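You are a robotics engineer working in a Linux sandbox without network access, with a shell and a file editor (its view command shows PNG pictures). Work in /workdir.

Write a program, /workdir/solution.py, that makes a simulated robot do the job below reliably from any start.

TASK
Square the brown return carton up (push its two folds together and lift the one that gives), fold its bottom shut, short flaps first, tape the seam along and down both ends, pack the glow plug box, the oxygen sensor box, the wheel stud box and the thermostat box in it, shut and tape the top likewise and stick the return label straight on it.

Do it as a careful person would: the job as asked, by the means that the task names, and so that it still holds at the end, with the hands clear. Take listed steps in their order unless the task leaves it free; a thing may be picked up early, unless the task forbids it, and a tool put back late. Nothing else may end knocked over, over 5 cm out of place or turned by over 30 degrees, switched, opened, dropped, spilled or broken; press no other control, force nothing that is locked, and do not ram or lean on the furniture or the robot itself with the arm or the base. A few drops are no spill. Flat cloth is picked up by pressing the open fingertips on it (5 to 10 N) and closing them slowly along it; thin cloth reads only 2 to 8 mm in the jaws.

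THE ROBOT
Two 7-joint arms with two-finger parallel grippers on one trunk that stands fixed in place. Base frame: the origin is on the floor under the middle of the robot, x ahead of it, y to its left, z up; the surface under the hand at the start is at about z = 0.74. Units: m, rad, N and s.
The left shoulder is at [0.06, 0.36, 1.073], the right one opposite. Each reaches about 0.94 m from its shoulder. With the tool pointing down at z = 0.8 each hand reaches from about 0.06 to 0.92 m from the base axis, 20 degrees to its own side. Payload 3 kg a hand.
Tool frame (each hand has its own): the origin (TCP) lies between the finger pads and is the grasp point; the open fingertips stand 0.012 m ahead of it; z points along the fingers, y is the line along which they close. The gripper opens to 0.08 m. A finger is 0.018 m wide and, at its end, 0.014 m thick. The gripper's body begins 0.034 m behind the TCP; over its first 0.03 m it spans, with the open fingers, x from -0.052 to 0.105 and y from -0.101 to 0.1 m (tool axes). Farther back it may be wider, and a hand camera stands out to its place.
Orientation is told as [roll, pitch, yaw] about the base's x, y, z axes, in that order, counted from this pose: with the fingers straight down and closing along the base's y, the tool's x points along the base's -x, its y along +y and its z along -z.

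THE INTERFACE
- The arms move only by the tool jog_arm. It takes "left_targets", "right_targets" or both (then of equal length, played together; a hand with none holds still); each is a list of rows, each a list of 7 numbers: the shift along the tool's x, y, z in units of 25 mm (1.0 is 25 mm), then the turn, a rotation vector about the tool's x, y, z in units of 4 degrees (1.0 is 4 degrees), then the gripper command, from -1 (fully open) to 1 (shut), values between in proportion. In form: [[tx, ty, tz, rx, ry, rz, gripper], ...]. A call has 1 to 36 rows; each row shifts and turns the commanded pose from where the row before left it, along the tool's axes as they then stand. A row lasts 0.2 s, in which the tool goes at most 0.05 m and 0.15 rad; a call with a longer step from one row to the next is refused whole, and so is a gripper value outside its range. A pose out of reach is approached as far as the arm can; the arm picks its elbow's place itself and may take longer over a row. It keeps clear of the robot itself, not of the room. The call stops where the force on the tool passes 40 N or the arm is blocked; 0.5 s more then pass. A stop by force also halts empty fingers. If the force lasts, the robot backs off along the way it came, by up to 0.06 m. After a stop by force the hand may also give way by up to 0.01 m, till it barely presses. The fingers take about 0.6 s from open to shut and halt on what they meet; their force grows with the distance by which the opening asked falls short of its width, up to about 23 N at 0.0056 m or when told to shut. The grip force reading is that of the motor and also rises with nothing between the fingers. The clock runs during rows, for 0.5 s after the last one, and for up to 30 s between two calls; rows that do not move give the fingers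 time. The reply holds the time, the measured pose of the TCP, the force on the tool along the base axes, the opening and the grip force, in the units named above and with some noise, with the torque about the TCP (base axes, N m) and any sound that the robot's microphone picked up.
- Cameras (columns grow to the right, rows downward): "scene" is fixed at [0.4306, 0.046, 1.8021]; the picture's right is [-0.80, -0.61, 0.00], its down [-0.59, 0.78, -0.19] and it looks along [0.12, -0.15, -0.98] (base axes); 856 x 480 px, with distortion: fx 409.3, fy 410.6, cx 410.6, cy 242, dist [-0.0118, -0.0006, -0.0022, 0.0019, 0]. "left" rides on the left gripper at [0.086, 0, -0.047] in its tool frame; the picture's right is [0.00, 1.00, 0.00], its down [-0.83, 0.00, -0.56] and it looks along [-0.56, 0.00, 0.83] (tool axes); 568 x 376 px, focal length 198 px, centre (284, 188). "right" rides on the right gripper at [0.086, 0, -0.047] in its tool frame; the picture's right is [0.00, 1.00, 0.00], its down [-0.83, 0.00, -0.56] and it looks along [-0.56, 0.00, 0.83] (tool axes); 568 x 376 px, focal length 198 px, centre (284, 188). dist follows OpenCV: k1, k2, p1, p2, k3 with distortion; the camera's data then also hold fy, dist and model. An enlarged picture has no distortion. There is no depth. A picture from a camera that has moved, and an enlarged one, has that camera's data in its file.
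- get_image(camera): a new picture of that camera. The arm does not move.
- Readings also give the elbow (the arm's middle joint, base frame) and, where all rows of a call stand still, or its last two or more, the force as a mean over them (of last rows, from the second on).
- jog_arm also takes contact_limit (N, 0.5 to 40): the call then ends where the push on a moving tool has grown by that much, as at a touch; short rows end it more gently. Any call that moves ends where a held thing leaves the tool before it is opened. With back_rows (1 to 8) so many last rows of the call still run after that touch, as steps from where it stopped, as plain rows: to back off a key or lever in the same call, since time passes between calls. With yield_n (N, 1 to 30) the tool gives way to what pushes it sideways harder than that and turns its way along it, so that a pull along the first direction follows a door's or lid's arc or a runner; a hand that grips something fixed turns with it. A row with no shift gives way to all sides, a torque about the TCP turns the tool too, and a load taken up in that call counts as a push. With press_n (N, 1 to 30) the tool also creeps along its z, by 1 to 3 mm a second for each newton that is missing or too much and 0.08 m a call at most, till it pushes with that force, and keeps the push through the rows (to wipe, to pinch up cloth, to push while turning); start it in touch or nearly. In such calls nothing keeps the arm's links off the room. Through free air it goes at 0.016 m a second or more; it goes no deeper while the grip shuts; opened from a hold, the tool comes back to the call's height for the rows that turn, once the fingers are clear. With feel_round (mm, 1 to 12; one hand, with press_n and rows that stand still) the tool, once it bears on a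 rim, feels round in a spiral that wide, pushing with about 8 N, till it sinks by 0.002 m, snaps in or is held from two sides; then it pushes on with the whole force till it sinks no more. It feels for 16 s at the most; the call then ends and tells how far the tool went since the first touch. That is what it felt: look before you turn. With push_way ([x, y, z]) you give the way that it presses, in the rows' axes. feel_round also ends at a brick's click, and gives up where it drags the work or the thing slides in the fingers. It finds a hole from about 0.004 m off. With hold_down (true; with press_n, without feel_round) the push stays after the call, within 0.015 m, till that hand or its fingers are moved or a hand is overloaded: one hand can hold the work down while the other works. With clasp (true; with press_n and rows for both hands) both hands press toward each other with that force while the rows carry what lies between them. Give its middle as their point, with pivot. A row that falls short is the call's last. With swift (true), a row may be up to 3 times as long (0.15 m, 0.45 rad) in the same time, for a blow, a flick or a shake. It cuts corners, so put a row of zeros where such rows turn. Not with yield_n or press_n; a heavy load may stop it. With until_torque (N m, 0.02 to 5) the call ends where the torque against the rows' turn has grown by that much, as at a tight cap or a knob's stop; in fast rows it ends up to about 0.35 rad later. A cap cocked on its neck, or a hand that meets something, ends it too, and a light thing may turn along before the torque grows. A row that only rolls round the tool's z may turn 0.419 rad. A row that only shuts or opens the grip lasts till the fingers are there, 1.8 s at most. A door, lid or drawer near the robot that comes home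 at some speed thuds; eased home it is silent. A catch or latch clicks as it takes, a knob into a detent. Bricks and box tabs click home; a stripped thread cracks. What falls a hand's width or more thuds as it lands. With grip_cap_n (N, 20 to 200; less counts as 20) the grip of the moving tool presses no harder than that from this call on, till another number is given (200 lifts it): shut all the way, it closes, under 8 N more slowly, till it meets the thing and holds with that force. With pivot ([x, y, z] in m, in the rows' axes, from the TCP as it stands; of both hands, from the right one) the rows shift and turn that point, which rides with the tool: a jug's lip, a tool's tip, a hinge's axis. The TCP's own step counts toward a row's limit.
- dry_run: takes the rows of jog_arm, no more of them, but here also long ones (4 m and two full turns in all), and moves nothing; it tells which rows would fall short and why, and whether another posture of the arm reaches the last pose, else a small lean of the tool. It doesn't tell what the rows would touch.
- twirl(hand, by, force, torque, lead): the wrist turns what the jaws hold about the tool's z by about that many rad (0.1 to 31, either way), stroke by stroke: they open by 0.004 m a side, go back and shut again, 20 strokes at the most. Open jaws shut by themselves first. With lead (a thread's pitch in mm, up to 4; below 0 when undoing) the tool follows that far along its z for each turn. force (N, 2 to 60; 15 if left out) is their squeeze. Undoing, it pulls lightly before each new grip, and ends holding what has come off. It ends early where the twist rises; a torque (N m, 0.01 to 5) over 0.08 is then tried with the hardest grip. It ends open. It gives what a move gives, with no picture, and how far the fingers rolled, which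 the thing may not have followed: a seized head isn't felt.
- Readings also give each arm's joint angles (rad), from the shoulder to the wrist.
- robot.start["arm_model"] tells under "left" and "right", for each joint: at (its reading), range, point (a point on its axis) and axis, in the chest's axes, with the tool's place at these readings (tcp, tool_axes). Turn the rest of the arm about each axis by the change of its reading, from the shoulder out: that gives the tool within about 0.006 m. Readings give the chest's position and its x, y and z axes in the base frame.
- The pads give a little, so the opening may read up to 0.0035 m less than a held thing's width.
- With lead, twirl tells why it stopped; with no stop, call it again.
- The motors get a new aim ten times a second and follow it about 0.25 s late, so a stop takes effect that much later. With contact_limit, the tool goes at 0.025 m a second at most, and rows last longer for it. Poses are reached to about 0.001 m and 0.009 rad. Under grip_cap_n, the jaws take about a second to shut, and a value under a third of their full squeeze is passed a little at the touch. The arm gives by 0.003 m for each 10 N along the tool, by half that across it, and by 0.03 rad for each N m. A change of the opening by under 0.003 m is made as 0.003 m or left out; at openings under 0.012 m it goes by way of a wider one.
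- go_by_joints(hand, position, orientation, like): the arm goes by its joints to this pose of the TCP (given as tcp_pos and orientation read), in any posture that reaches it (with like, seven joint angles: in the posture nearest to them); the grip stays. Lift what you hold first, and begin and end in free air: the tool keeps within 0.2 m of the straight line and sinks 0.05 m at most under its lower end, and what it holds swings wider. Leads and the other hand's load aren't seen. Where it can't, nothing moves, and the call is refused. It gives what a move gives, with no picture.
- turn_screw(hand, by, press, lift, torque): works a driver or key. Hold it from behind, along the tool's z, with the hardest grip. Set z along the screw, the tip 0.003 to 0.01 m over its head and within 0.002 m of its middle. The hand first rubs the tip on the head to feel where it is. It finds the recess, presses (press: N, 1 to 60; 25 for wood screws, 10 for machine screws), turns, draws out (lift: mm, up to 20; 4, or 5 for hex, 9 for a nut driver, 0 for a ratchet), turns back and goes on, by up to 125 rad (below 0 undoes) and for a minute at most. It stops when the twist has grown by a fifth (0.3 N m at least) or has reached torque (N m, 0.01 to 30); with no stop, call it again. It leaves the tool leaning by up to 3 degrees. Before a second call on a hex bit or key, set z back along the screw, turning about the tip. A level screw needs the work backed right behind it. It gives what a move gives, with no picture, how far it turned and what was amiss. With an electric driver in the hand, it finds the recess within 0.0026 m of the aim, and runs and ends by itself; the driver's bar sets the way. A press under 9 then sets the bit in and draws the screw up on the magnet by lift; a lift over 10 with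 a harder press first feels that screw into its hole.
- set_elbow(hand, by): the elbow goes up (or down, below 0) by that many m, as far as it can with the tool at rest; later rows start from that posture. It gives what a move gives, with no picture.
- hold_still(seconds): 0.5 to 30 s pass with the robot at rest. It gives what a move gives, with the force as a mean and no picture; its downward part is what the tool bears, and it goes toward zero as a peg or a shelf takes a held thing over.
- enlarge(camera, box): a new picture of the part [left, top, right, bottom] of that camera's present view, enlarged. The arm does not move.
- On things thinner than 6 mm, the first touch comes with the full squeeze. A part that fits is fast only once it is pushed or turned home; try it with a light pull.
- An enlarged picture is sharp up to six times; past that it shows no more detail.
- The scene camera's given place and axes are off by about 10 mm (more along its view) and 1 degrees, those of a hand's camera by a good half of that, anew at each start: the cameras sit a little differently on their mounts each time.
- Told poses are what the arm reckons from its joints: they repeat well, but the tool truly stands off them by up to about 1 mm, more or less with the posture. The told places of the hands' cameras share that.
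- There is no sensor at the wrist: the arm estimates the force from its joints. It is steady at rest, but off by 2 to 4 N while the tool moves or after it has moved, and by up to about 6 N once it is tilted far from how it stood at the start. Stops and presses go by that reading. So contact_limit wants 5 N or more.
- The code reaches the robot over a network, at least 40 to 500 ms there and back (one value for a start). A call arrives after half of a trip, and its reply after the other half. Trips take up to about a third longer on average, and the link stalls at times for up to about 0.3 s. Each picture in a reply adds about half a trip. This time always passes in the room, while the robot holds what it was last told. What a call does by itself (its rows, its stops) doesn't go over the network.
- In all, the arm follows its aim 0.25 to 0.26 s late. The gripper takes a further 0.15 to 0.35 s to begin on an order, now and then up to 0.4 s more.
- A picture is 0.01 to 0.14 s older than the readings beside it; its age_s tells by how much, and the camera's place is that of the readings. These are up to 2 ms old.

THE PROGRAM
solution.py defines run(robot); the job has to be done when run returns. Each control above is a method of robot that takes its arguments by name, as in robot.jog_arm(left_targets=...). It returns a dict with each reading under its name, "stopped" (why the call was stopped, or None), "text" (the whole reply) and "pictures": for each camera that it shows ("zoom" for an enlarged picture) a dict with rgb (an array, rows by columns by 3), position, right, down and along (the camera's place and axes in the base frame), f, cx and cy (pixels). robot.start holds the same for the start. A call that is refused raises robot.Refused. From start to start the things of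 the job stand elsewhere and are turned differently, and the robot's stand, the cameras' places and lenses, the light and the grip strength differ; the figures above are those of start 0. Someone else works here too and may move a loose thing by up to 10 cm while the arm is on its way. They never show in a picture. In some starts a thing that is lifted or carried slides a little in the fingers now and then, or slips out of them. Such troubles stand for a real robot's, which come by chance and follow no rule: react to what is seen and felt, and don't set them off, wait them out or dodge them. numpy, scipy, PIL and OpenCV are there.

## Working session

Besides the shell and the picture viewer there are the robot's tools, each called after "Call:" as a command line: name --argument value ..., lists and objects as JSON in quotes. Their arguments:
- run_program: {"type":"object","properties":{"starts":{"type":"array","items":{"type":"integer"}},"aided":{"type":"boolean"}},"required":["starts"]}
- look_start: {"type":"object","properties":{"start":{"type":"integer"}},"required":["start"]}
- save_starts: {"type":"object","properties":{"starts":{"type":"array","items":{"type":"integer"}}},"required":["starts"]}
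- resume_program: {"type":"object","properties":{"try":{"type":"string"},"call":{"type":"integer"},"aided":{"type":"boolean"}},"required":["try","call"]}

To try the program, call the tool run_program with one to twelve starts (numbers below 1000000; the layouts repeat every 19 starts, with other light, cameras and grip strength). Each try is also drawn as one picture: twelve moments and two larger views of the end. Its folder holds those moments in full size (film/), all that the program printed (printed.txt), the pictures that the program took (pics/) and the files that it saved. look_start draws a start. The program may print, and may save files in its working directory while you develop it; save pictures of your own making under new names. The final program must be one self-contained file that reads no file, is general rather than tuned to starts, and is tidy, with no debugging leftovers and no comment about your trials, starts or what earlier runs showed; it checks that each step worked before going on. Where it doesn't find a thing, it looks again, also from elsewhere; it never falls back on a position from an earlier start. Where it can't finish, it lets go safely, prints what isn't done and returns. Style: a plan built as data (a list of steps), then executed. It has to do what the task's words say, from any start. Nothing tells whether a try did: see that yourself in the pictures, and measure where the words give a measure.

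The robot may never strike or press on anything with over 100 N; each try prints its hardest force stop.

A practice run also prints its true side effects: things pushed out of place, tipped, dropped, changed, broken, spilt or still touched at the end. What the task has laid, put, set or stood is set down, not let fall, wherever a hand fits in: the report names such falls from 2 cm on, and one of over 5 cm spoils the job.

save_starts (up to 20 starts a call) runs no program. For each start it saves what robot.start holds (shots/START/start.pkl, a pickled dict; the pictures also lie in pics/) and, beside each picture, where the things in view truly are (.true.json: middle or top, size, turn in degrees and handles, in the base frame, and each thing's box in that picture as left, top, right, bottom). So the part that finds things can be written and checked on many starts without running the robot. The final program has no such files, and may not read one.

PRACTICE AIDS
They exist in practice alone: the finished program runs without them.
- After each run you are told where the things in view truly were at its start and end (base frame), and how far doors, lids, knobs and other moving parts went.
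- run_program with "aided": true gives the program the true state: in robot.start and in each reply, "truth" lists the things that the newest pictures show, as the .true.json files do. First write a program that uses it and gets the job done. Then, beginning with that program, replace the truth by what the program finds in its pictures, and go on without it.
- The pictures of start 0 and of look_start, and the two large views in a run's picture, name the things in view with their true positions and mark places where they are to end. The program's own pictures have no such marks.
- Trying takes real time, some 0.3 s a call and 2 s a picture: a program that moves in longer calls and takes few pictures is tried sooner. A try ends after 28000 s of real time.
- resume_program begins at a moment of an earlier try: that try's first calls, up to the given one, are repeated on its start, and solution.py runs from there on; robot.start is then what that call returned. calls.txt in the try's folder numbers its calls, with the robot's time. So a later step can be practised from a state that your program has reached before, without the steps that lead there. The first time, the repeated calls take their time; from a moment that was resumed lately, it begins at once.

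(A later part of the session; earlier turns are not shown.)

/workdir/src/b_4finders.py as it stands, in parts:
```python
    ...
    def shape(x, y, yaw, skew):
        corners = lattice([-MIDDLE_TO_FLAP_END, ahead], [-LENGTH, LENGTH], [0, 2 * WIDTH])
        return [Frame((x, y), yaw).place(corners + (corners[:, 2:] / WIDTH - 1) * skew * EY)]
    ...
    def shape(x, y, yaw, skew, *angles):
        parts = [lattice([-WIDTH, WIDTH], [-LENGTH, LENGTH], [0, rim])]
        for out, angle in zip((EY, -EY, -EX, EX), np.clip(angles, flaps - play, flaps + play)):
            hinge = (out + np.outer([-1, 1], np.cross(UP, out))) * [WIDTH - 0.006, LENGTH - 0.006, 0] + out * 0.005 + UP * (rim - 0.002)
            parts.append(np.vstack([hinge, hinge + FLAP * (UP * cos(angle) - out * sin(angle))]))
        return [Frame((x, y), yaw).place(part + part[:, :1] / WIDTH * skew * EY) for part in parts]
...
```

Call:
run_program --starts '[266,267,268,269,270,271,272,273,274,275,276,277]'

```text
start 266: the program ran to its end; ended at 1345 s after 773 calls; force stops 0; side effects: none; picture: runs/110_start266/film.png
truly, at the start (base frame, m): brown return carton middle [0.6, -0.165, 0.742], turned -90.0 degrees; glow plug box middle [0.655, 0.221, 0.754], turned 79.0 degrees; brown return carton inside top [0.555, -0.165, 0.828], turned -90.0 degrees; oxygen sensor box middle [0.597, 0.029, 0.762], turned 47.0 degrees; wheel stud box middle [0.492, 0.152, 0.76], turned 50.0 degrees; thermostat box middle [0.486, 0.035, 0.765], turned 131.0 degrees; return label middle [0.705, 0.095, 0.815], turned -90.0 degrees; brown return carton back bottom flap middle [0.506, -0.335, 0.752], turned to 0.0 degrees (shut 90.0, open 0.0); brown return carton front bottom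 flap middle [0.506, -0.165, 0.742], turned to 0.0 degrees (shut 90.0, open 0.0); brown return carton left bottom flap middle [0.51, -0.13, 0.749], turned to 0.0 degrees (shut 90.0, open 0.0); brown return carton back wall middle [0.6, -0.335, 0.752], turned to 178.0 degrees (shut 90.0, open 0.0); brown return carton left wall middle [0.6, -0.13, 0.749], turned to 2.0 degrees (shut 90.0, open 0.0); label feeder middle [0.731, 0.095, 0.777], turned -90.0 degrees; brown return carton back top flap middle [0.694, -0.335, 0.752], turned to 0.0 degrees (shut 90.0, open 0.0); brown return carton front top flap middle [0.694, -0.165, 0.742], turned to 0.0 degrees (shut 90.0, open 0.0); brown return carton left top flap middle [0.69, -0.13, 0.749], turned to 0.0 degrees (shut 90.0, open 0.0)
truly, at the end (base frame, m): brown return carton middle [0.629, -0.2, 0.792], turned -82.0 degrees; return label middle [0.501, -0.216, 0.845], turned -173.0 degrees; brown return carton right top flap middle [0.552, -0.292, 0.839], turned to 89.9 degrees (shut 90.0, open 0.0); brown return carton right wall middle [0.559, -0.335, 0.792], turned to 88.4 degrees (shut 90.0, open 0.0); brown return carton back top flap middle [0.5, -0.222, 0.843], turned to 90.2 degrees (shut 90.0, open 0.0)
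truly, parts that move: brown return carton back bottom flap turns from 90 (shut) to 0 (open) degrees: 0 at the start, 0 to 90.3 on the way, 90 at the end; brown return carton front bottom flap turns from 90 (shut) to 0 (open) degrees: 0 at the start, 0 to 90.3 on the way, 90 at the end; brown return carton left bottom flap turns from 90 (shut) to 0 (open) degrees: 0 at the start, -0.7 to 144.2 on the way, 89.7 at the end; brown return carton back wall turns from 90 (shut) to 0 (open) degrees: 178 at the start, 45.5 to 178 on the way, 91.6 at the end; brown return carton left wall turns from 90 (shut) to 0 (open) degrees: 2 at the start, 2 to 134.5 on the way, 88.4 at the end; brown return carton back top flap turns from 90 (shut) to 0 (open) degrees: 0 at the start, -96.2 to 90.3 on the way, 90.2 at the end; brown return carton front top flap turns from 90 (shut) to 0 (open) degrees: 0 at the start, -77.3 to 90.3 on the way, 90.1 at the end; brown return carton left top flap turns from 90 (shut) to 0 (open) degrees: 0 at the start, -83 to 102.5 on the way, 89.9 at the end
pack the wheel stud box: a move was cut short: stopped in row 5 (left hand): the held thing left the tool; the commanded pose is now the measured one
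The carton is packed, taped and labelled.

start 267: the program ran to its end; ended at 1269 s after 718 calls; force stops 0; side effects: none; picture: runs/110_start267/film.png
truly, at the start (base frame, m): brown return carton middle [0.7, -0.065, 0.742], turned -90.0 degrees; glow plug box middle [0.552, 0.184, 0.754], turned 175.0 degrees; brown return carton inside top [0.655, -0.065, 0.828], turned -90.0 degrees; oxygen sensor box middle [0.688, 0.144, 0.762], turned -120.0 degrees; wheel stud box middle [0.594, 0.322, 0.76], turned -155.0 degrees; thermostat box middle [0.68, 0.349, 0.765], turned -151.0 degrees; return label middle [0.805, 0.195, 0.815], turned -90.0 degrees; brown return carton back bottom flap middle [0.606, -0.235, 0.752], turned to 0.0 degrees (shut 90.0, open 0.0); brown return carton back wall middle [0.7, -0.235, 0.752], turned to 178.0 degrees (shut 90.0, open 0.0); brown return carton front bottom flap middle [0.606, -0.065, 0.742], turned to 0.0 degrees (shut 90.0, open 0.0); brown return carton left bottom flap middle [0.61, -0.03, 0.749], turned to 0.0 degrees (shut 90.0, open 0.0); brown return carton left wall middle [0.7, -0.03, 0.749], turned to 2.0 degrees (shut 90.0, open 0.0); brown return carton back top flap middle [0.794, -0.235, 0.752], turned to 0.0 degrees (shut 90.0, open 0.0); brown return carton front top flap middle [0.794, -0.065, 0.742], turned to 0.0 degrees (shut 90.0, open 0.0); brown return carton left top flap middle [0.79, -0.03, 0.749], turned to 0.0 degrees (shut 90.0, open 0.0); label feeder middle [0.831, 0.195, 0.777], turned -90.0 degrees
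truly, at the end (base frame, m): brown return carton middle [0.715, -0.152, 0.792], turned -84.0 degrees; return label middle [0.588, -0.162, 0.845], turned -175.0 degrees
truly, parts that move: brown return carton back bottom flap turns from 90 (shut) to 0 (open) degrees: 0 at the start, -1.4 to 90.3 on the way, 90 at the end; brown return carton back wall turns from 90 (shut) to 0 (open) degrees: 178 at the start, 45.4 to 178 on the way, 91.4 at the end; brown return carton front bottom flap turns from 90 (shut) to 0 (open) degrees: 0 at the start, -1.5 to 90.3 on the way, 90 at the end; brown return carton left bottom flap turns from 90 (shut) to 0 (open) degrees: 0 at the start, -1.3 to 142.4 on the way, 89.7 at the end; brown return carton left wall turns from 90 (shut) to 0 (open) degrees: 2 at the start, 2 to 134.6 on the way, 88.6 at the end; brown return carton back top flap turns from 90 (shut) to 0 (open) degrees: 0 at the start, -96.2 to 90.3 on the way, 90.2 at the end; brown return carton front top flap turns from 90 (shut) to 0 (open) degrees: 0 at the start, -79.4 to 90.3 on the way, 90.1 at the end; brown return carton left top flap turns from 90 (shut) to 0 (open) degrees: 0 at the start, -83.4 to 100.8 on the way, 89.9 at the end
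The carton is packed, taped and labelled.

start 268: the program ran to its end; ended at 1341 s after 701 calls; force stops 0; side effects: none; picture: runs/110_start268/film.png
truly, at the start (base frame, m): brown return carton middle [0.501, -0.104, 0.742], turned -84.0 degrees; glow plug box middle [0.536, 0.109, 0.754], turned -47.0 degrees; brown return carton inside top [0.456, -0.109, 0.828], turned -84.0 degrees; oxygen sensor box middle [0.714, 0.286, 0.762], turned 155.0 degrees; wheel stud box middle [0.445, 0.316, 0.76], turned 45.0 degrees; thermostat box middle [0.596, 0.247, 0.765], turned -112.0 degrees; return label middle [0.69, 0.112, 0.815], turned -97.0 degrees; label feeder middle [0.716, 0.109, 0.777], turned -97.0 degrees; brown return carton front top flap middle [0.594, -0.094, 0.742], turned to 0.0 degrees (shut 90.0, open 0.0); brown return carton left top flap middle [0.586, -0.06, 0.749], turned to 0.0 degrees (shut 90.0, open 0.0); brown return carton left wall middle [0.497, -0.069, 0.749], turned to 2.0 degrees (shut 90.0, open 0.0); brown return carton back top flap middle [0.612, -0.263, 0.752], turned to 0.0 degrees (shut 90.0, open 0.0); brown return carton back wall middle [0.519, -0.273, 0.752], turned to 178.0 degrees (shut 90.0, open 0.0); brown return carton left bottom flap middle [0.407, -0.079, 0.749], turned to 0.0 degrees (shut 90.0, open 0.0); brown return carton front bottom flap middle [0.407, -0.115, 0.742], turned to 0.0 degrees (shut 90.0, open 0.0); brown return carton back bottom flap middle [0.426, -0.283, 0.752], turned to 0.0 degrees (shut 90.0, open 0.0)
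truly, at the end (base frame, m): brown return carton middle [0.668, -0.189, 0.792], turned -83.0 degrees; return label middle [0.54, -0.205, 0.845], turned -172.0 degrees
truly, parts that move: brown return carton front top flap turns from 90 (shut) to 0 (open) degrees: 0 at the start, -73.7 to 90.3 on the way, 90.1 at the end; brown return carton left top flap turns from 90 (shut) to 0 (open) degrees: 0 at the start, -82.7 to 100.6 on the way, 89.9 at the end; brown return carton left wall turns from 90 (shut) to 0 (open) degrees: 2 at the start, 2 to 134.2 on the way, 87.8 at the end; brown return carton back top flap turns from 90 (shut) to 0 (open) degrees: 0 at the start, -95.6 to 90.3 on the way, 90.2 at the end; brown return carton back wall turns from 90 (shut) to 0 (open) degrees: 178 at the start, 45.8 to 178 on the way, 92.2 at the end; brown return carton left bottom flap turns from 90 (shut) to 0 (open) degrees: 0 at the start, -0.8 to 146.4 on the way, 89.7 at the end; brown return carton front bottom flap turns from 90 (shut) to 0 (open) degrees: 0 at the start, 0 to 90.3 on the way, 90 at the end; brown return carton back bottom flap turns from 90 (shut) to 0 (open) degrees: 0 at the start, 0 to 90.3 on the way, 90 at the end
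The carton is packed, taped and labelled.

start 269: the program ran to its end; ended at 1250 s after 737 calls; force stops 0; side effects: none; picture: runs/110_start269/film.png
truly, at the start (base frame, m): brown return carton middle [0.626, -0.242, 0.742], turned -102.0 degrees; glow plug box middle [0.566, 0.254, 0.754], turned -81.0 degrees; brown return carton inside top [0.582, -0.233, 0.828], turned -102.0 degrees; oxygen sensor box middle [0.479, 0.053, 0.762], turned -77.0 degrees; wheel stud box middle [0.653, 0.225, 0.76], turned 23.0 degrees; thermostat box middle [0.46, -0.106, 0.765], turned -2.0 degrees; return label middle [0.638, 0.035, 0.815], turned -74.0 degrees; label feeder middle [0.663, 0.042, 0.777], turned -74.0 degrees; brown return carton back wall middle [0.59, -0.408, 0.752], turned to 178.0 degrees (shut 90.0, open 0.0); brown return carton back bottom flap middle [0.498, -0.388, 0.752], turned to 0.0 degrees (shut 90.0, open 0.0); brown return carton back top flap middle [0.681, -0.428, 0.752], turned to 0.0 degrees (shut 90.0, open 0.0); brown return carton front bottom flap middle [0.534, -0.222, 0.742], turned to 0.0 degrees (shut 90.0, open 0.0); brown return carton left wall middle [0.633, -0.208, 0.749], turned to 2.0 degrees (shut 90.0, open 0.0); brown return carton left bottom flap middle [0.545, -0.189, 0.749], turned to 0.0 degrees (shut 90.0, open 0.0); brown return carton front top flap middle [0.717, -0.262, 0.742], turned to 0.0 degrees (shut 90.0, open 0.0); brown return carton left top flap middle [0.721, -0.227, 0.749], turned to 0.0 degrees (shut 90.0, open 0.0)
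truly, at the end (base frame, m): brown return carton middle [0.636, -0.188, 0.792], turned -84.0 degrees; return label middle [0.511, -0.199, 0.845], turned -174.0 degrees; brown return carton right top flap middle [0.557, -0.279, 0.839], turned to 89.9 degrees (shut 90.0, open 0.0); brown return carton right wall middle [0.564, -0.322, 0.792], turned to 87.8 degrees (shut 90.0, open 0.0)
truly, parts that move: brown return carton back wall turns from 90 (shut) to 0 (open) degrees: 178 at the start, 45.5 to 178 on the way, 92.2 at the end; brown return carton back bottom flap turns from 90 (shut) to 0 (open) degrees: 0 at the start, 0 to 90.3 on the way, 90 at the end; brown return carton back top flap turns from 90 (shut) to 0 (open) degrees: 0 at the start, -96.5 to 90.3 on the way, 90.2 at the end; brown return carton front bottom flap turns from 90 (shut) to 0 (open) degrees: 0 at the start, 0 to 90.3 on the way, 90 at the end; brown return carton left wall turns from 90 (shut) to 0 (open) degrees: 2 at the start, 2 to 134.5 on the way, 87.8 at the end; brown return carton left bottom flap turns from 90 (shut) to 0 (open) degrees: 0 at the start, -1.7 to 147.2 on the way, 89.7 at the end; brown return carton front top flap turns from 90 (shut) to 0 (open) degrees: 0 at the start, -77.7 to 90.3 on the way, 90.2 at the end; brown return carton left top flap turns from 90 (shut) to 0 (open) degrees: 0 at the start, -84.3 to 104.1 on the way, 89.9 at the end
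The carton is packed, taped and labelled.

start 270: the program ran to its end; ended at 1158 s after 701 calls; force stops 0; side effects: none; picture: runs/110_start270/film.png
truly, at the start (base frame, m): brown return carton middle [0.552, -0.264, 0.742], turned -87.0 degrees; glow plug box middle [0.521, 0.25, 0.754], turned -32.0 degrees; brown return carton inside top [0.507, -0.266, 0.828], turned -87.0 degrees; oxygen sensor box middle [0.6, 0.103, 0.762], turned 95.0 degrees; wheel stud box middle [0.697, 0.169, 0.76], turned 36.0 degrees; thermostat box middle [0.586, -0.064, 0.765], turned -24.0 degrees; return label middle [0.722, 0.003, 0.815], turned -74.0 degrees; brown return carton back wall middle [0.56, -0.433, 0.752], turned to 178.0 degrees (shut 90.0, open 0.0); brown return carton back top flap middle [0.653, -0.429, 0.752], turned to 0.0 degrees (shut 90.0, open 0.0); brown return carton back bottom flap middle [0.466, -0.438, 0.752], turned to 0.0 degrees (shut 90.0, open 0.0); brown return carton left wall middle [0.55, -0.229, 0.749], turned to 2.0 degrees (shut 90.0, open 0.0); brown return carton front top flap middle [0.645, -0.259, 0.742], turned to 0.0 degrees (shut 90.0, open 0.0); brown return carton left top flap middle [0.64, -0.224, 0.749], turned to 0.0 degrees (shut 90.0, open 0.0); brown return carton front bottom flap middle [0.458, -0.268, 0.742], turned to 0.0 degrees (shut 90.0, open 0.0); brown return carton left bottom flap middle [0.46, -0.233, 0.749], turned to 0.0 degrees (shut 90.0, open 0.0); label feeder middle [0.747, 0.01, 0.777], turned -74.0 degrees
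truly, at the end (base frame, m): brown return carton middle [0.676, -0.186, 0.792], turned -84.0 degrees; return label middle [0.541, -0.205, 0.845], turned -170.0 degrees
truly, parts that move: brown return carton back wall turns from 90 (shut) to 0 (open) degrees: 178 at the start, 45.8 to 178 on the way, 90.5 at the end; brown return carton back top flap turns from 90 (shut) to 0 (open) degrees: 0 at the start, -95.2 to 90.3 on the way, 90.2 at the end; brown return carton back bottom flap turns from 90 (shut) to 0 (open) degrees: 0 at the start, 0 to 90.3 on the way, 90 at the end; brown return carton left wall turns from 90 (shut) to 0 (open) degrees: 2 at the start, 2 to 134.2 on the way, 89.5 at the end; brown return carton front top flap turns from 90 (shut) to 0 (open) degrees: 0 at the start, -73.5 to 90.3 on the way, 90.2 at the end; brown return carton left top flap turns from 90 (shut) to 0 (open) degrees: 0 at the start, -83.2 to 102.8 on the way, 89.9 at the end; brown return carton front bottom flap turns from 90 (shut) to 0 (open) degrees: 0 at the start, 0 to 90.3 on the way, 90 at the end; brown return carton left bottom flap turns from 90 (shut) to 0 (open) degrees: 0 at the start, -1.4 to 144.8 on the way, 89.7 at the end
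The carton is packed, taped and labelled.

start 271: the program ran to its end; ended at 1400 s after 856 calls; force stops 0; side effects: none; picture: runs/110_start271/film.png
truly, at the start (base frame, m): brown return carton middle [0.683, -0.201, 0.742], turned -89.0 degrees; glow plug box middle [0.507, 0.062, 0.754], turned 46.0 degrees; brown return carton inside top [0.638, -0.202, 0.828], turned -89.0 degrees; oxygen sensor box middle [0.744, -0.025, 0.762], turned -5.0 degrees; wheel stud box middle [0.539, 0.178, 0.76], turned -129.0 degrees; thermostat box middle [0.621, 0.009, 0.765], turned 96.0 degrees; return label middle [0.729, 0.139, 0.815], turned -117.0 degrees; brown return carton back bottom flap middle [0.593, -0.374, 0.752], turned to 0.0 degrees (shut 90.0, open 0.0); brown return carton back wall middle [0.687, -0.371, 0.752], turned to 178.0 degrees (shut 90.0, open 0.0); label feeder middle [0.752, 0.127, 0.777], turned -117.0 degrees; brown return carton front bottom flap middle [0.589, -0.204, 0.742], turned to 0.0 degrees (shut 90.0, open 0.0); brown return carton left bottom flap middle [0.592, -0.168, 0.749], turned to 0.0 degrees (shut 90.0, open 0.0); brown return carton back top flap middle [0.781, -0.369, 0.752], turned to 0.0 degrees (shut 90.0, open 0.0); brown return carton left wall middle [0.682, -0.166, 0.749], turned to 2.0 degrees (shut 90.0, open 0.0); red tape gun middle [0.727, -0.577, 0.769], turned 8.0 degrees; brown return carton front top flap middle [0.777, -0.199, 0.742], turned to 0.0 degrees (shut 90.0, open 0.0)
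truly, at the end (base frame, m): brown return carton middle [0.653, -0.18, 0.792], turned -82.0 degrees; return label middle [0.524, -0.194, 0.845], turned -172.0 degrees
truly, parts that move: brown return carton back bottom flap turns from 90 (shut) to 0 (open) degrees: 0 at the start, 0 to 90.3 on the way, 90 at the end; brown return carton back wall turns from 90 (shut) to 0 (open) degrees: 178 at the start, 45.4 to 178 on the way, 91.4 at the end; brown return carton front bottom flap turns from 90 (shut) to 0 (open) degrees: 0 at the start, 0 to 90.3 on the way, 90 at the end; brown return carton left bottom flap turns from 90 (shut) to 0 (open) degrees: 0 at the start, -1.2 to 142.1 on the way, 89.7 at the end; brown return carton back top flap turns from 90 (shut) to 0 (open) degrees: 0 at the start, -96 to 90.3 on the way, 90.2 at the end; brown return carton left wall turns from 90 (shut) to 0 (open) degrees: 2 at the start, 2 to 134.6 on the way, 88.6 at the end; brown return carton front top flap turns from 90 (shut) to 0 (open) degrees: 0 at the start, -76.6 to 90.3 on the way, 90.2 at the end; brown return carton left top flap turns from 90 (shut) to 0 (open) degrees: 0 at the start, -81.7 to 101.4 on the way, 89.9 at the end
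tape the top: the tape gun is not in its place
The carton is packed, taped and labelled.

start 272: the program ran to its end; ended at 1306 s after 721 calls; force stops 1, the hardest at 40 N; side effects: none; picture: runs/110_start272/film.png
truly, at the start (base frame, m): glow plug box middle [0.305, 0.076, 0.754], turned 73.0 degrees; brown return carton inside top [0.36, -0.196, 0.828], turned -87.0 degrees; oxygen sensor box middle [0.425, 0.05, 0.762], turned -93.0 degrees; wheel stud box middle [0.359, 0.182, 0.76], turned -179.0 degrees; thermostat box middle [0.408, 0.255, 0.765], turned 1.0 degrees; return label middle [0.555, 0.095, 0.815], turned -90.0 degrees; brown return carton back top flap middle [0.508, -0.357, 0.752], turned to 0.0 degrees (shut 90.0, open 0.0); brown return carton back wall middle [0.415, -0.363, 0.752], turned to 178.0 degrees (shut 90.0, open 0.0); label feeder middle [0.581, 0.095, 0.777], turned -90.0 degrees; brown return carton front top flap middle [0.498, -0.187, 0.742], turned to 0.0 degrees (shut 90.0, open 0.0); red tape gun middle [0.463, -0.588, 0.769], turned 5.0 degrees; brown return carton left top flap middle [0.492, -0.153, 0.749], turned to 0.0 degrees (shut 90.0, open 0.0); leaflet middle [0.829, -0.25, 0.873], turned -90.0 degrees; brown return carton back bottom flap middle [0.321, -0.368, 0.752], turned to 0.0 degrees (shut 90.0, open 0.0); water pump box middle [0.86, 0.27, 0.805], turned -85.0 degrees; brown return carton left wall middle [0.402, -0.158, 0.749], turned to 2.0 degrees (shut 90.0, open 0.0)
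truly, at the end (base frame, m): brown return carton middle [0.578, -0.234, 0.792], turned -88.0 degrees; return label middle [0.45, -0.237, 0.845], turned -178.0 degrees; red tape gun middle [0.468, -0.587, 0.769], turned 6.0 degrees; brown return carton right top flap middle [0.493, -0.318, 0.839], turned to 89.9 degrees (shut 90.0, open 0.0); brown return carton right wall middle [0.495, -0.361, 0.792], turned to 88.4 degrees (shut 90.0, open 0.0); brown return carton back top flap middle [0.448, -0.243, 0.843], turned to 90.2 degrees (shut 90.0, open 0.0); brown return carton back wall middle [0.405, -0.245, 0.792], turned to 91.6 degrees (shut 90.0, open 0.0)
truly, parts that move: brown return carton back top flap turns from 90 (shut) to 0 (open) degrees: 0 at the start, -94.3 to 90.3 on the way, 90.2 at the end; brown return carton back wall turns from 90 (shut) to 0 (open) degrees: 178 at the start, 47 to 178 on the way, 91.6 at the end; brown return carton front top flap turns from 90 (shut) to 0 (open) degrees: 0 at the start, -74.2 to 90.3 on the way, 90.2 at the end; brown return carton left top flap turns from 90 (shut) to 0 (open) degrees: 0 at the start, -82.7 to 99.6 on the way, 89.9 at the end; brown return carton back bottom flap turns from 90 (shut) to 0 (open) degrees: 0 at the start, 0 to 90.3 on the way, 90 at the end; brown return carton left wall turns from 90 (shut) to 0 (open) degrees: 2 at the start, 2 to 133 on the way, 88.4 at the end; brown return carton left bottom flap turns from 90 (shut) to 0 (open) degrees: 0 at the start, -1.9 to 143.5 on the way, 89.7 at the end; brown return carton front bottom flap turns from 90 (shut) to 0 (open) degrees: 0 at the start, 0 to 90.3 on the way, 90 at the end
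square the carton up: a move was cut short: stopped in row 8 (right hand): the force on the tool passed its limit at 40 N (the readings are from after the stop); the commanded pose is now the measured one
The carton is packed, taped and labelled.

start 273: the program ran to its end; ended at 1190 s after 721 calls; force stops 0; side effects: none; picture: runs/110_start273/film.png
truly, at the start (base frame, m): brown return carton middle [0.631, -0.091, 0.742], turned -91.0 degrees; glow plug box middle [0.407, -0.154, 0.754], turned 36.0 degrees; brown return carton inside top [0.586, -0.09, 0.828], turned -91.0 degrees; oxygen sensor box middle [0.484, 0.095, 0.762], turned -94.0 degrees; wheel stud box middle [0.397, 0.2, 0.76], turned -68.0 degrees; thermostat box middle [0.423, -0.03, 0.765], turned -48.0 degrees; return label middle [0.632, 0.117, 0.815], turned -69.0 degrees; brown return carton back bottom flap middle [0.533, -0.259, 0.752], turned to 0.0 degrees (shut 90.0, open 0.0); brown return carton back wall middle [0.627, -0.261, 0.752], turned to 178.0 degrees (shut 90.0, open 0.0); brown return carton front bottom flap middle [0.537, -0.089, 0.742], turned to 0.0 degrees (shut 90.0, open 0.0); brown return carton left bottom flap middle [0.542, -0.054, 0.749], turned to 0.0 degrees (shut 90.0, open 0.0); label feeder middle [0.656, 0.126, 0.777], turned -69.0 degrees; brown return carton back top flap middle [0.721, -0.263, 0.752], turned to 0.0 degrees (shut 90.0, open 0.0); brown return carton left wall middle [0.632, -0.056, 0.749], turned to 2.0 degrees (shut 90.0, open 0.0); brown return carton front top flap middle [0.725, -0.093, 0.742], turned to 0.0 degrees (shut 90.0, open 0.0); brown return carton left top flap middle [0.722, -0.058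, 0.749], turned to 0.0 degrees (shut 90.0, open 0.0)
truly, at the end (base frame, m): brown return carton middle [0.645, -0.21, 0.792], turned -84.0 degrees; return label middle [0.519, -0.222, 0.845], turned -174.0 degrees; brown return carton right top flap middle [0.567, -0.301, 0.839], turned to 89.9 degrees (shut 90.0, open 0.0); brown return carton right wall middle [0.573, -0.343, 0.792], turned to 87.8 degrees (shut 90.0, open 0.0); brown return carton back top flap middle [0.516, -0.23, 0.843], turned to 90.2 degrees (shut 90.0, open 0.0)
truly, parts that move: brown return carton back bottom flap turns from 90 (shut) to 0 (open) degrees: 0 at the start, 0 to 90.3 on the way, 90 at the end; brown return carton back wall turns from 90 (shut) to 0 (open) degrees: 178 at the start, 45.6 to 178 on the way, 92.2 at the end; brown return carton front bottom flap turns from 90 (shut) to 0 (open) degrees: 0 at the start, 0 to 90.3 on the way, 90 at the end; brown return carton left bottom flap turns from 90 (shut) to 0 (open) degrees: 0 at the start, -1.2 to 145.4 on the way, 89.7 at the end; brown return carton back top flap turns from 90 (shut) to 0 (open) degrees: 0 at the start, -95.3 to 90.3 on the way, 90.2 at the end; brown return carton left wall turns from 90 (shut) to 0 (open) degrees: 2 at the start, 2 to 134.4 on the way, 87.8 at the end; brown return carton front top flap turns from 90 (shut) to 0 (open) degrees: 0 at the start, -74.6 to 90.3 on the way, 90.2 at the end; brown return carton left top flap turns from 90 (shut) to 0 (open) degrees: 0 at the start, -82.9 to 100.5 on the way, 89.9 at the end
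The carton is packed, taped and labelled.

start 274: the program ran to its end; ended at 1881 s after 1081 calls; force stops 0; side effects: none; picture: runs/110_start274/film.png
truly, at the start (base frame, m): brown return carton middle [0.742, -0.166, 0.742], turned -93.0 degrees; glow plug box middle [0.603, 0.112, 0.754], turned -115.0 degrees; brown return carton inside top [0.698, -0.164, 0.828], turned -93.0 degrees; oxygen sensor box middle [0.635, 0.235, 0.762], turned -16.0 degrees; wheel stud box middle [0.738, 0.109, 0.76], turned 43.0 degrees; thermostat box middle [0.726, 0.011, 0.765], turned -116.0 degrees; return label middle [0.874, 0.045, 0.815], turned -105.0 degrees; brown return carton back bottom flap middle [0.64, -0.331, 0.752], turned to 0.0 degrees (shut 90.0, open 0.0); brown return carton back wall middle [0.734, -0.336, 0.752], turned to 178.0 degrees (shut 90.0, open 0.0); brown return carton front bottom flap middle [0.649, -0.161, 0.742], turned to 0.0 degrees (shut 90.0, open 0.0); brown return carton left bottom flap middle [0.654, -0.126, 0.749], turned to 0.0 degrees (shut 90.0, open 0.0); brown return carton left wall middle [0.744, -0.131, 0.749], turned to 2.0 degrees (shut 90.0, open 0.0); brown return carton back top flap middle [0.827, -0.341, 0.752], turned to 0.0 degrees (shut 90.0, open 0.0); red tape gun middle [0.757, -0.531, 0.769], turned 12.0 degrees; brown return carton front top flap middle [0.836, -0.171, 0.742], turned to 0.0 degrees (shut 90.0, open 0.0); brown return carton left top flap middle [0.834, -0.136, 0.749], turned to 0.0 degrees (shut 90.0, open 0.0)
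truly, at the end (base frame, m): brown return carton middle [0.73, -0.14, 0.792], turned -81.0 degrees; return label middle [0.603, -0.156, 0.845], turned -171.0 degrees
truly, parts that move: brown return carton back bottom flap turns from 90 (shut) to 0 (open) degrees: 0 at the start, 0 to 90.3 on the way, 90 at the end; brown return carton back wall turns from 90 (shut) to 0 (open) degrees: 178 at the start, 45.7 to 178 on the way, 90.5 at the end; brown return carton front bottom flap turns from 90 (shut) to 0 (open) degrees: 0 at the start, 0 to 90.3 on the way, 90 at the end; brown return carton left bottom flap turns from 90 (shut) to 0 (open) degrees: 0 at the start, -1.1 to 140.1 on the way, 89.7 at the end; brown return carton left wall turns from 90 (shut) to 0 (open) degrees: 2 at the start, 2 to 134.3 on the way, 89.5 at the end; brown return carton back top flap turns from 90 (shut) to 0 (open) degrees: 0 at the start, -95.4 to 90.3 on the way, 90.2 at the end; brown return carton front top flap turns from 90 (shut) to 0 (open) degrees: 0 at the start, -76 to 90.3 on the way, 90.1 at the end; brown return carton left top flap turns from 90 (shut) to 0 (open) degrees: 0 at the start, -83.6 to 102.7 on the way, 89.9 at the end
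square the carton up: a move was cut short: stopped in row 8 (left hand): the held thing left the tool; the commanded pose is now the measured one
square the carton up: the glow plug box was not where it had been seen
pack the glow plug box: a move was cut short: stopped in row 12 (left hand): the held thing left the tool; the commanded pose is now the measured one
tape the top: a move was cut short: stopped in row 27 (right hand): the held thing left the tool; the commanded pose is now the measured one
tape the top: a move was cut short: stopped in row 18 (right hand): the held thing left the tool; the commanded pose is now the measured one
The carton is packed, taped and labelled.

start 275: the program ran to its end; ended at 2224 s after 1166 calls; force stops 0; side effects: none; picture: runs/110_start275/film.png
truly, at the start (base frame, m): brown return carton middle [0.6, -0.115, 0.742], turned -90.0 degrees; glow plug box middle [0.446, 0.271, 0.754], turned -112.0 degrees; brown return carton inside top [0.555, -0.115, 0.828], turned -90.0 degrees; oxygen sensor box middle [0.683, 0.274, 0.762], turned 120.0 degrees; wheel stud box middle [0.542, 0.318, 0.76], turned -87.0 degrees; thermostat box middle [0.564, 0.074, 0.765], turned -117.0 degrees; return label middle [0.705, 0.145, 0.815], turned -90.0 degrees; brown return carton back wall middle [0.6, -0.285, 0.752], turned to 178.0 degrees (shut 90.0, open 0.0); brown return carton back top flap middle [0.694, -0.285, 0.752], turned to 0.0 degrees (shut 90.0, open 0.0); brown return carton back bottom flap middle [0.506, -0.285, 0.752], turned to 0.0 degrees (shut 90.0, open 0.0); brown return carton front top flap middle [0.694, -0.115, 0.742], turned to 0.0 degrees (shut 90.0, open 0.0); brown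 return carton left wall middle [0.6, -0.08, 0.749], turned to 2.0 degrees (shut 90.0, open 0.0); brown return carton left top flap middle [0.69, -0.08, 0.749], turned to 0.0 degrees (shut 90.0, open 0.0); brown return carton front bottom flap middle [0.506, -0.115, 0.742], turned to 0.0 degrees (shut 90.0, open 0.0); brown return carton left bottom flap middle [0.51, -0.08, 0.749], turned to 0.0 degrees (shut 90.0, open 0.0); label feeder middle [0.731, 0.145, 0.777], turned -90.0 degrees
truly, at the end (base frame, m): brown return carton middle [0.638, -0.192, 0.792], turned -84.0 degrees; return label middle [0.51, -0.203, 0.845], turned -175.0 degrees; brown return carton right top flap middle [0.559, -0.281, 0.839], turned to 89.9 degrees (shut 90.0, open 0.0); brown return carton right wall middle [0.564, -0.324, 0.792], turned to 88.4 degrees (shut 90.0, open 0.0)
truly, parts that move: brown return carton back wall turns from 90 (shut) to 0 (open) degrees: 178 at the start, 45.8 to 178 on the way, 91.6 at the end; brown return carton back top flap turns from 90 (shut) to 0 (open) degrees: 0 at the start, -96.9 to 90.3 on the way, 90.2 at the end; brown return carton back bottom flap turns from 90 (shut) to 0 (open) degrees: 0 at the start, 0 to 90.3 on the way, 90 at the end; brown return carton front top flap turns from 90 (shut) to 0 (open) degrees: 0 at the start, -78.9 to 90.3 on the way, 90.1 at the end; brown return carton left wall turns from 90 (shut) to 0 (open) degrees: 2 at the start, 2 to 134.2 on the way, 88.4 at the end; brown return carton left top flap turns from 90 (shut) to 0 (open) degrees: 0 at the start, -85.1 to 102 on the way, 89.9 at the end; brown return carton front bottom flap turns from 90 (shut) to 0 (open) degrees: 0 at the start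, 0 to 90.3 on the way, 90 at the end; brown return carton left bottom flap turns from 90 (shut) to 0 (open) degrees: 0 at the start, -1 to 142.4 on the way, 89.7 at the end
square the carton up: a move was cut short: stopped in row 9 (left hand): the held thing left the tool; the commanded pose is now the measured one
tape the bottom: a move was cut short: stopped in row 1 (right hand): the held thing left the tool; the commanded pose is now the measured one
open the top wide: a move was cut short: stopped in row 13 (left hand): the force on the tool changed by as much as was asked; the commanded pose now lies on the row's line, as far along as the tool got
open the top wide: a move was cut short: stopped in row 9 (left hand): the force on the tool changed by as much as was asked; the commanded pose now lies on the row's line, as far along as the tool got
open the top wide: a move was cut short: stopped in row 9 (left hand): the force on the tool changed by as much as was asked; the commanded pose now lies on the row's line, as far along as the tool got
open the top wide: a move was cut short: stopped in row 9 (left hand): the force on the tool changed by as much as was asked; the commanded pose now lies on the row's line, as far along as the tool got
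open the top wide: a move was cut short: stopped in row 10 (left hand): the force on the tool changed by as much as was asked; the commanded pose now lies on the row's line, as far along as the tool got
open the top wide: a move was cut short: stopped in row 10 (left hand): the force on the tool changed by as much as was asked; the commanded pose now lies on the row's line, as far along as the tool got
The carton is packed, taped and labelled.

start 276: the program ran to its end; ended at 1280 s after 748 calls; force stops 0; side effects: none; picture: runs/110_start276/film.png
truly, at the start (base frame, m): brown return carton middle [0.69, -0.203, 0.742], turned -74.0 degrees; glow plug box middle [0.593, 0.064, 0.754], turned -88.0 degrees; brown return carton inside top [0.647, -0.216, 0.828], turned -74.0 degrees; oxygen sensor box middle [0.706, 0.0, 0.762], turned 163.0 degrees; wheel stud box middle [0.717, 0.092, 0.76], turned 92.0 degrees; thermostat box middle [0.681, 0.289, 0.765], turned 15.0 degrees; return label middle [0.83, 0.093, 0.815], turned -88.0 degrees; brown return carton back bottom flap middle [0.648, -0.393, 0.752], turned to 0.0 degrees (shut 90.0, open 0.0); brown return carton front bottom flap middle [0.6, -0.23, 0.742], turned to 0.0 degrees (shut 90.0, open 0.0); brown return carton left bottom flap middle [0.593, -0.195, 0.749], turned to 0.0 degrees (shut 90.0, open 0.0); brown return carton back wall middle [0.738, -0.366, 0.752], turned to 178.0 degrees (shut 90.0, open 0.0); brown return carton left wall middle [0.68, -0.169, 0.749], turned to 2.0 degrees (shut 90.0, open 0.0); brown return carton back top flap middle [0.828, -0.34, 0.752], turned to 0.0 degrees (shut 90.0, open 0.0); brown return carton front top flap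 middle [0.78, -0.177, 0.742], turned to 0.0 degrees (shut 90.0, open 0.0); brown return carton left top flap middle [0.766, -0.144, 0.749], turned to 0.0 degrees (shut 90.0, open 0.0); label feeder middle [0.856, 0.094, 0.777], turned -88.0 degrees
truly, at the end (base frame, m): brown return carton middle [0.716, -0.148, 0.792], turned -81.0 degrees; return label middle [0.588, -0.162, 0.845], turned -171.0 degrees
truly, parts that move: brown return carton back bottom flap turns from 90 (shut) to 0 (open) degrees: 0 at the start, 0 to 90.3 on the way, 90 at the end; brown return carton front bottom flap turns from 90 (shut) to 0 (open) degrees: 0 at the start, 0 to 90.3 on the way, 90 at the end; brown return carton left bottom flap turns from 90 (shut) to 0 (open) degrees: 0 at the start, -1.2 to 146.4 on the way, 89.7 at the end; brown return carton back wall turns from 90 (shut) to 0 (open) degrees: 178 at the start, 45.7 to 178 on the way, 90.6 at the end; brown return carton left wall turns from 90 (shut) to 0 (open) degrees: 2 at the start, 2 to 134.3 on the way, 89.4 at the end; brown return carton back top flap turns from 90 (shut) to 0 (open) degrees: 0 at the start, -95.7 to 90.3 on the way, 90.2 at the end; brown return carton front top flap turns from 90 (shut) to 0 (open) degrees: 0 at the start, -74.2 to 90.3 on the way, 90.1 at the end; brown return carton left top flap turns from 90 (shut) to 0 (open) degrees: 0 at the start, -83.9 to 101.9 on the way, 89.9 at the end
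The carton is packed, taped and labelled.

start 277: the program ran to its end; ended at 1642 s after 863 calls; force stops 0; side effects: none; picture: runs/110_start277/film.png
truly, at the start (base frame, m): brown return carton middle [0.447, -0.119, 0.742], turned -76.0 degrees; glow plug box middle [0.549, 0.073, 0.754], turned 160.0 degrees; brown return carton inside top [0.404, -0.129, 0.828], turned -76.0 degrees; oxygen sensor box middle [0.541, 0.168, 0.762], turned 164.0 degrees; wheel stud box middle [0.408, 0.153, 0.76], turned 14.0 degrees; thermostat box middle [0.533, 0.304, 0.765], turned -162.0 degrees; return label middle [0.689, 0.082, 0.815], turned -118.0 degrees; brown return carton back top flap middle [0.579, -0.261, 0.752], turned to 0.0 degrees (shut 90.0, open 0.0); brown return carton back wall middle [0.488, -0.284, 0.752], turned to 178.0 degrees (shut 90.0, open 0.0); brown return carton front top flap middle [0.539, -0.096, 0.742], turned to 0.0 degrees (shut 90.0, open 0.0); brown return carton left top flap middle [0.527, -0.063, 0.749], turned to 0.0 degrees (shut 90.0, open 0.0); brown return carton left wall middle [0.439, -0.085, 0.749], turned to 2.0 degrees (shut 90.0, open 0.0); brown return carton back bottom flap middle [0.397, -0.306, 0.752], turned to 0.0 degrees (shut 90.0, open 0.0); brown return carton front bottom flap middle [0.356, -0.141, 0.742], turned to 0.0 degrees (shut 90.0, open 0.0); brown return carton left bottom flap middle [0.352, -0.106, 0.749], turned to 0.0 degrees (shut 90.0, open 0.0); red tape gun middle [0.633, -0.507, 0.769], turned 32.0 degrees
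truly, at the end (base frame, m): brown return carton middle [0.609, -0.242, 0.792], turned -88.0 degrees; return label middle [0.48, -0.245, 0.845], turned -178.0 degrees; brown return carton right top flap middle [0.525, -0.325, 0.839], turned to 89.9 degrees (shut 90.0, open 0.0); brown return carton right wall middle [0.527, -0.369, 0.792], turned to 89.3 degrees (shut 90.0, open 0.0); brown return carton back top flap middle [0.478, -0.25, 0.843], turned to 90.2 degrees (shut 90.0, open 0.0); brown return carton back wall middle [0.435, -0.251, 0.792], turned to 90.7 degrees (shut 90.0, open 0.0)
truly, parts that move: brown return carton back top flap turns from 90 (shut) to 0 (open) degrees: 0 at the start, -95.6 to 90.3 on the way, 90.2 at the end; brown return carton back wall turns from 90 (shut) to 0 (open) degrees: 178 at the start, 45.2 to 178 on the way, 90.7 at the end; brown return carton front top flap turns from 90 (shut) to 0 (open) degrees: 0 at the start, -78.8 to 90.3 on the way, 90.1 at the end; brown return carton left top flap turns from 90 (shut) to 0 (open) degrees: 0 at the start, -83.9 to 101.2 on the way, 89.9 at the end; brown return carton left wall turns from 90 (shut) to 0 (open) degrees: 2 at the start, 2 to 134.8 on the way, 89.3 at the end; brown return carton back bottom flap turns from 90 (shut) to 0 (open) degrees: 0 at the start, 0 to 90.4 on the way, 90 at the end; brown return carton front bottom flap turns from 90 (shut) to 0 (open) degrees: 0 at the start, 0 to 90.3 on the way, 90 at the end; brown return carton left bottom flap turns from 90 (shut) to 0 (open) degrees: 0 at the start, -1.3 to 140.9 on the way, 89.7 at the end
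tape the bottom: the tape gun is not in its place
pack the thermostat box: a move was cut short: stopped in row 7 (left hand): the held thing left the tool; the commanded pose is now the measured one
The carton is packed, taped and labelled.
```

```bash
cd /workdir; cp solution.py src/old/v110/solution_final.py; ls runs/110_start270 runs/110_start270/film; ls runs/110_start270/pics | wc -l; ls runs/110_start270/pics | tail -12
```

```text
runs/110_start270:
calls.txt
film
film.png
pics
printed.txt
solution.py

runs/110_start270/film:
00_0s.png
01_38s.png
02_79s.png
03_122s.png
04_173s.png
05_258s.png
06_398s.png
07_554s.png
08_723s.png
09_853s.png
10_996s.png
11_1158s.png
160
668_right.json
668_right.png
685_left.json
685_left.png
686_zoom.json
686_zoom.png
752_right.json
752_right.png
753_zoom.json
753_zoom.png
756_right.json
756_right.png
```

View /workdir/runs/110_start270/film.png

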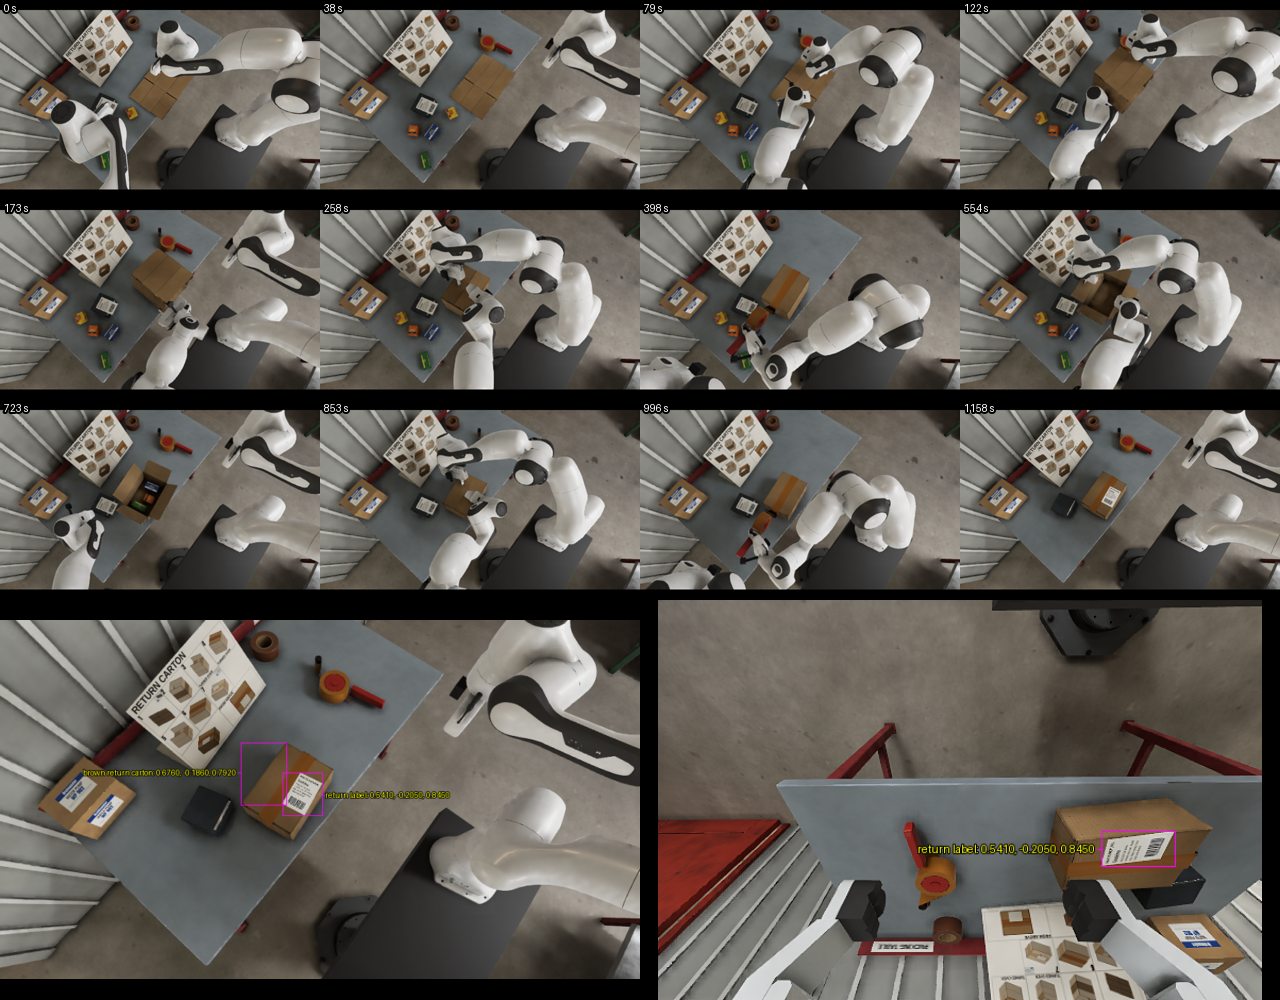

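```bash
cd /workdir && cat > dev/END <<'E'
#!/usr/bin/env python3
"""END run -> /tmp/end.png: last zoom of each try"""
import sys,glob,re,cv2,numpy as np
tiles=[]
for d in sorted(glob.glob(f'/workdir/runs/{sys.argv[1]}_start*')):
    z=sorted(glob.glob(d+'/pics/*_zoom.png'),key=lambda f:int(re.search(r'/(\d+)_zoom',f).group(1)))[-1]
    im=cv2.imread(z); h,w=im.shape[:2]; im=cv2.resize(im,(360,int(360*h/w))); t=np.zeros((330,360,3),np.uint8); t[:min(330,im.shape[0])]=im[:330]
    cv2.putText(t,d.split('start')[-1],(4,20),0,0.7,(0,255,255),2); tiles.append(t)
while len(tiles)%4: tiles.append(tiles[0]*0)
cv2.imwrite('/tmp/end.png',np.vstack([np.hstack(tiles[i:i+4]) for i in range(0,len(tiles),4)]))
E
chmod +x dev/END; dev/END 110
```

```text
(no output)
```

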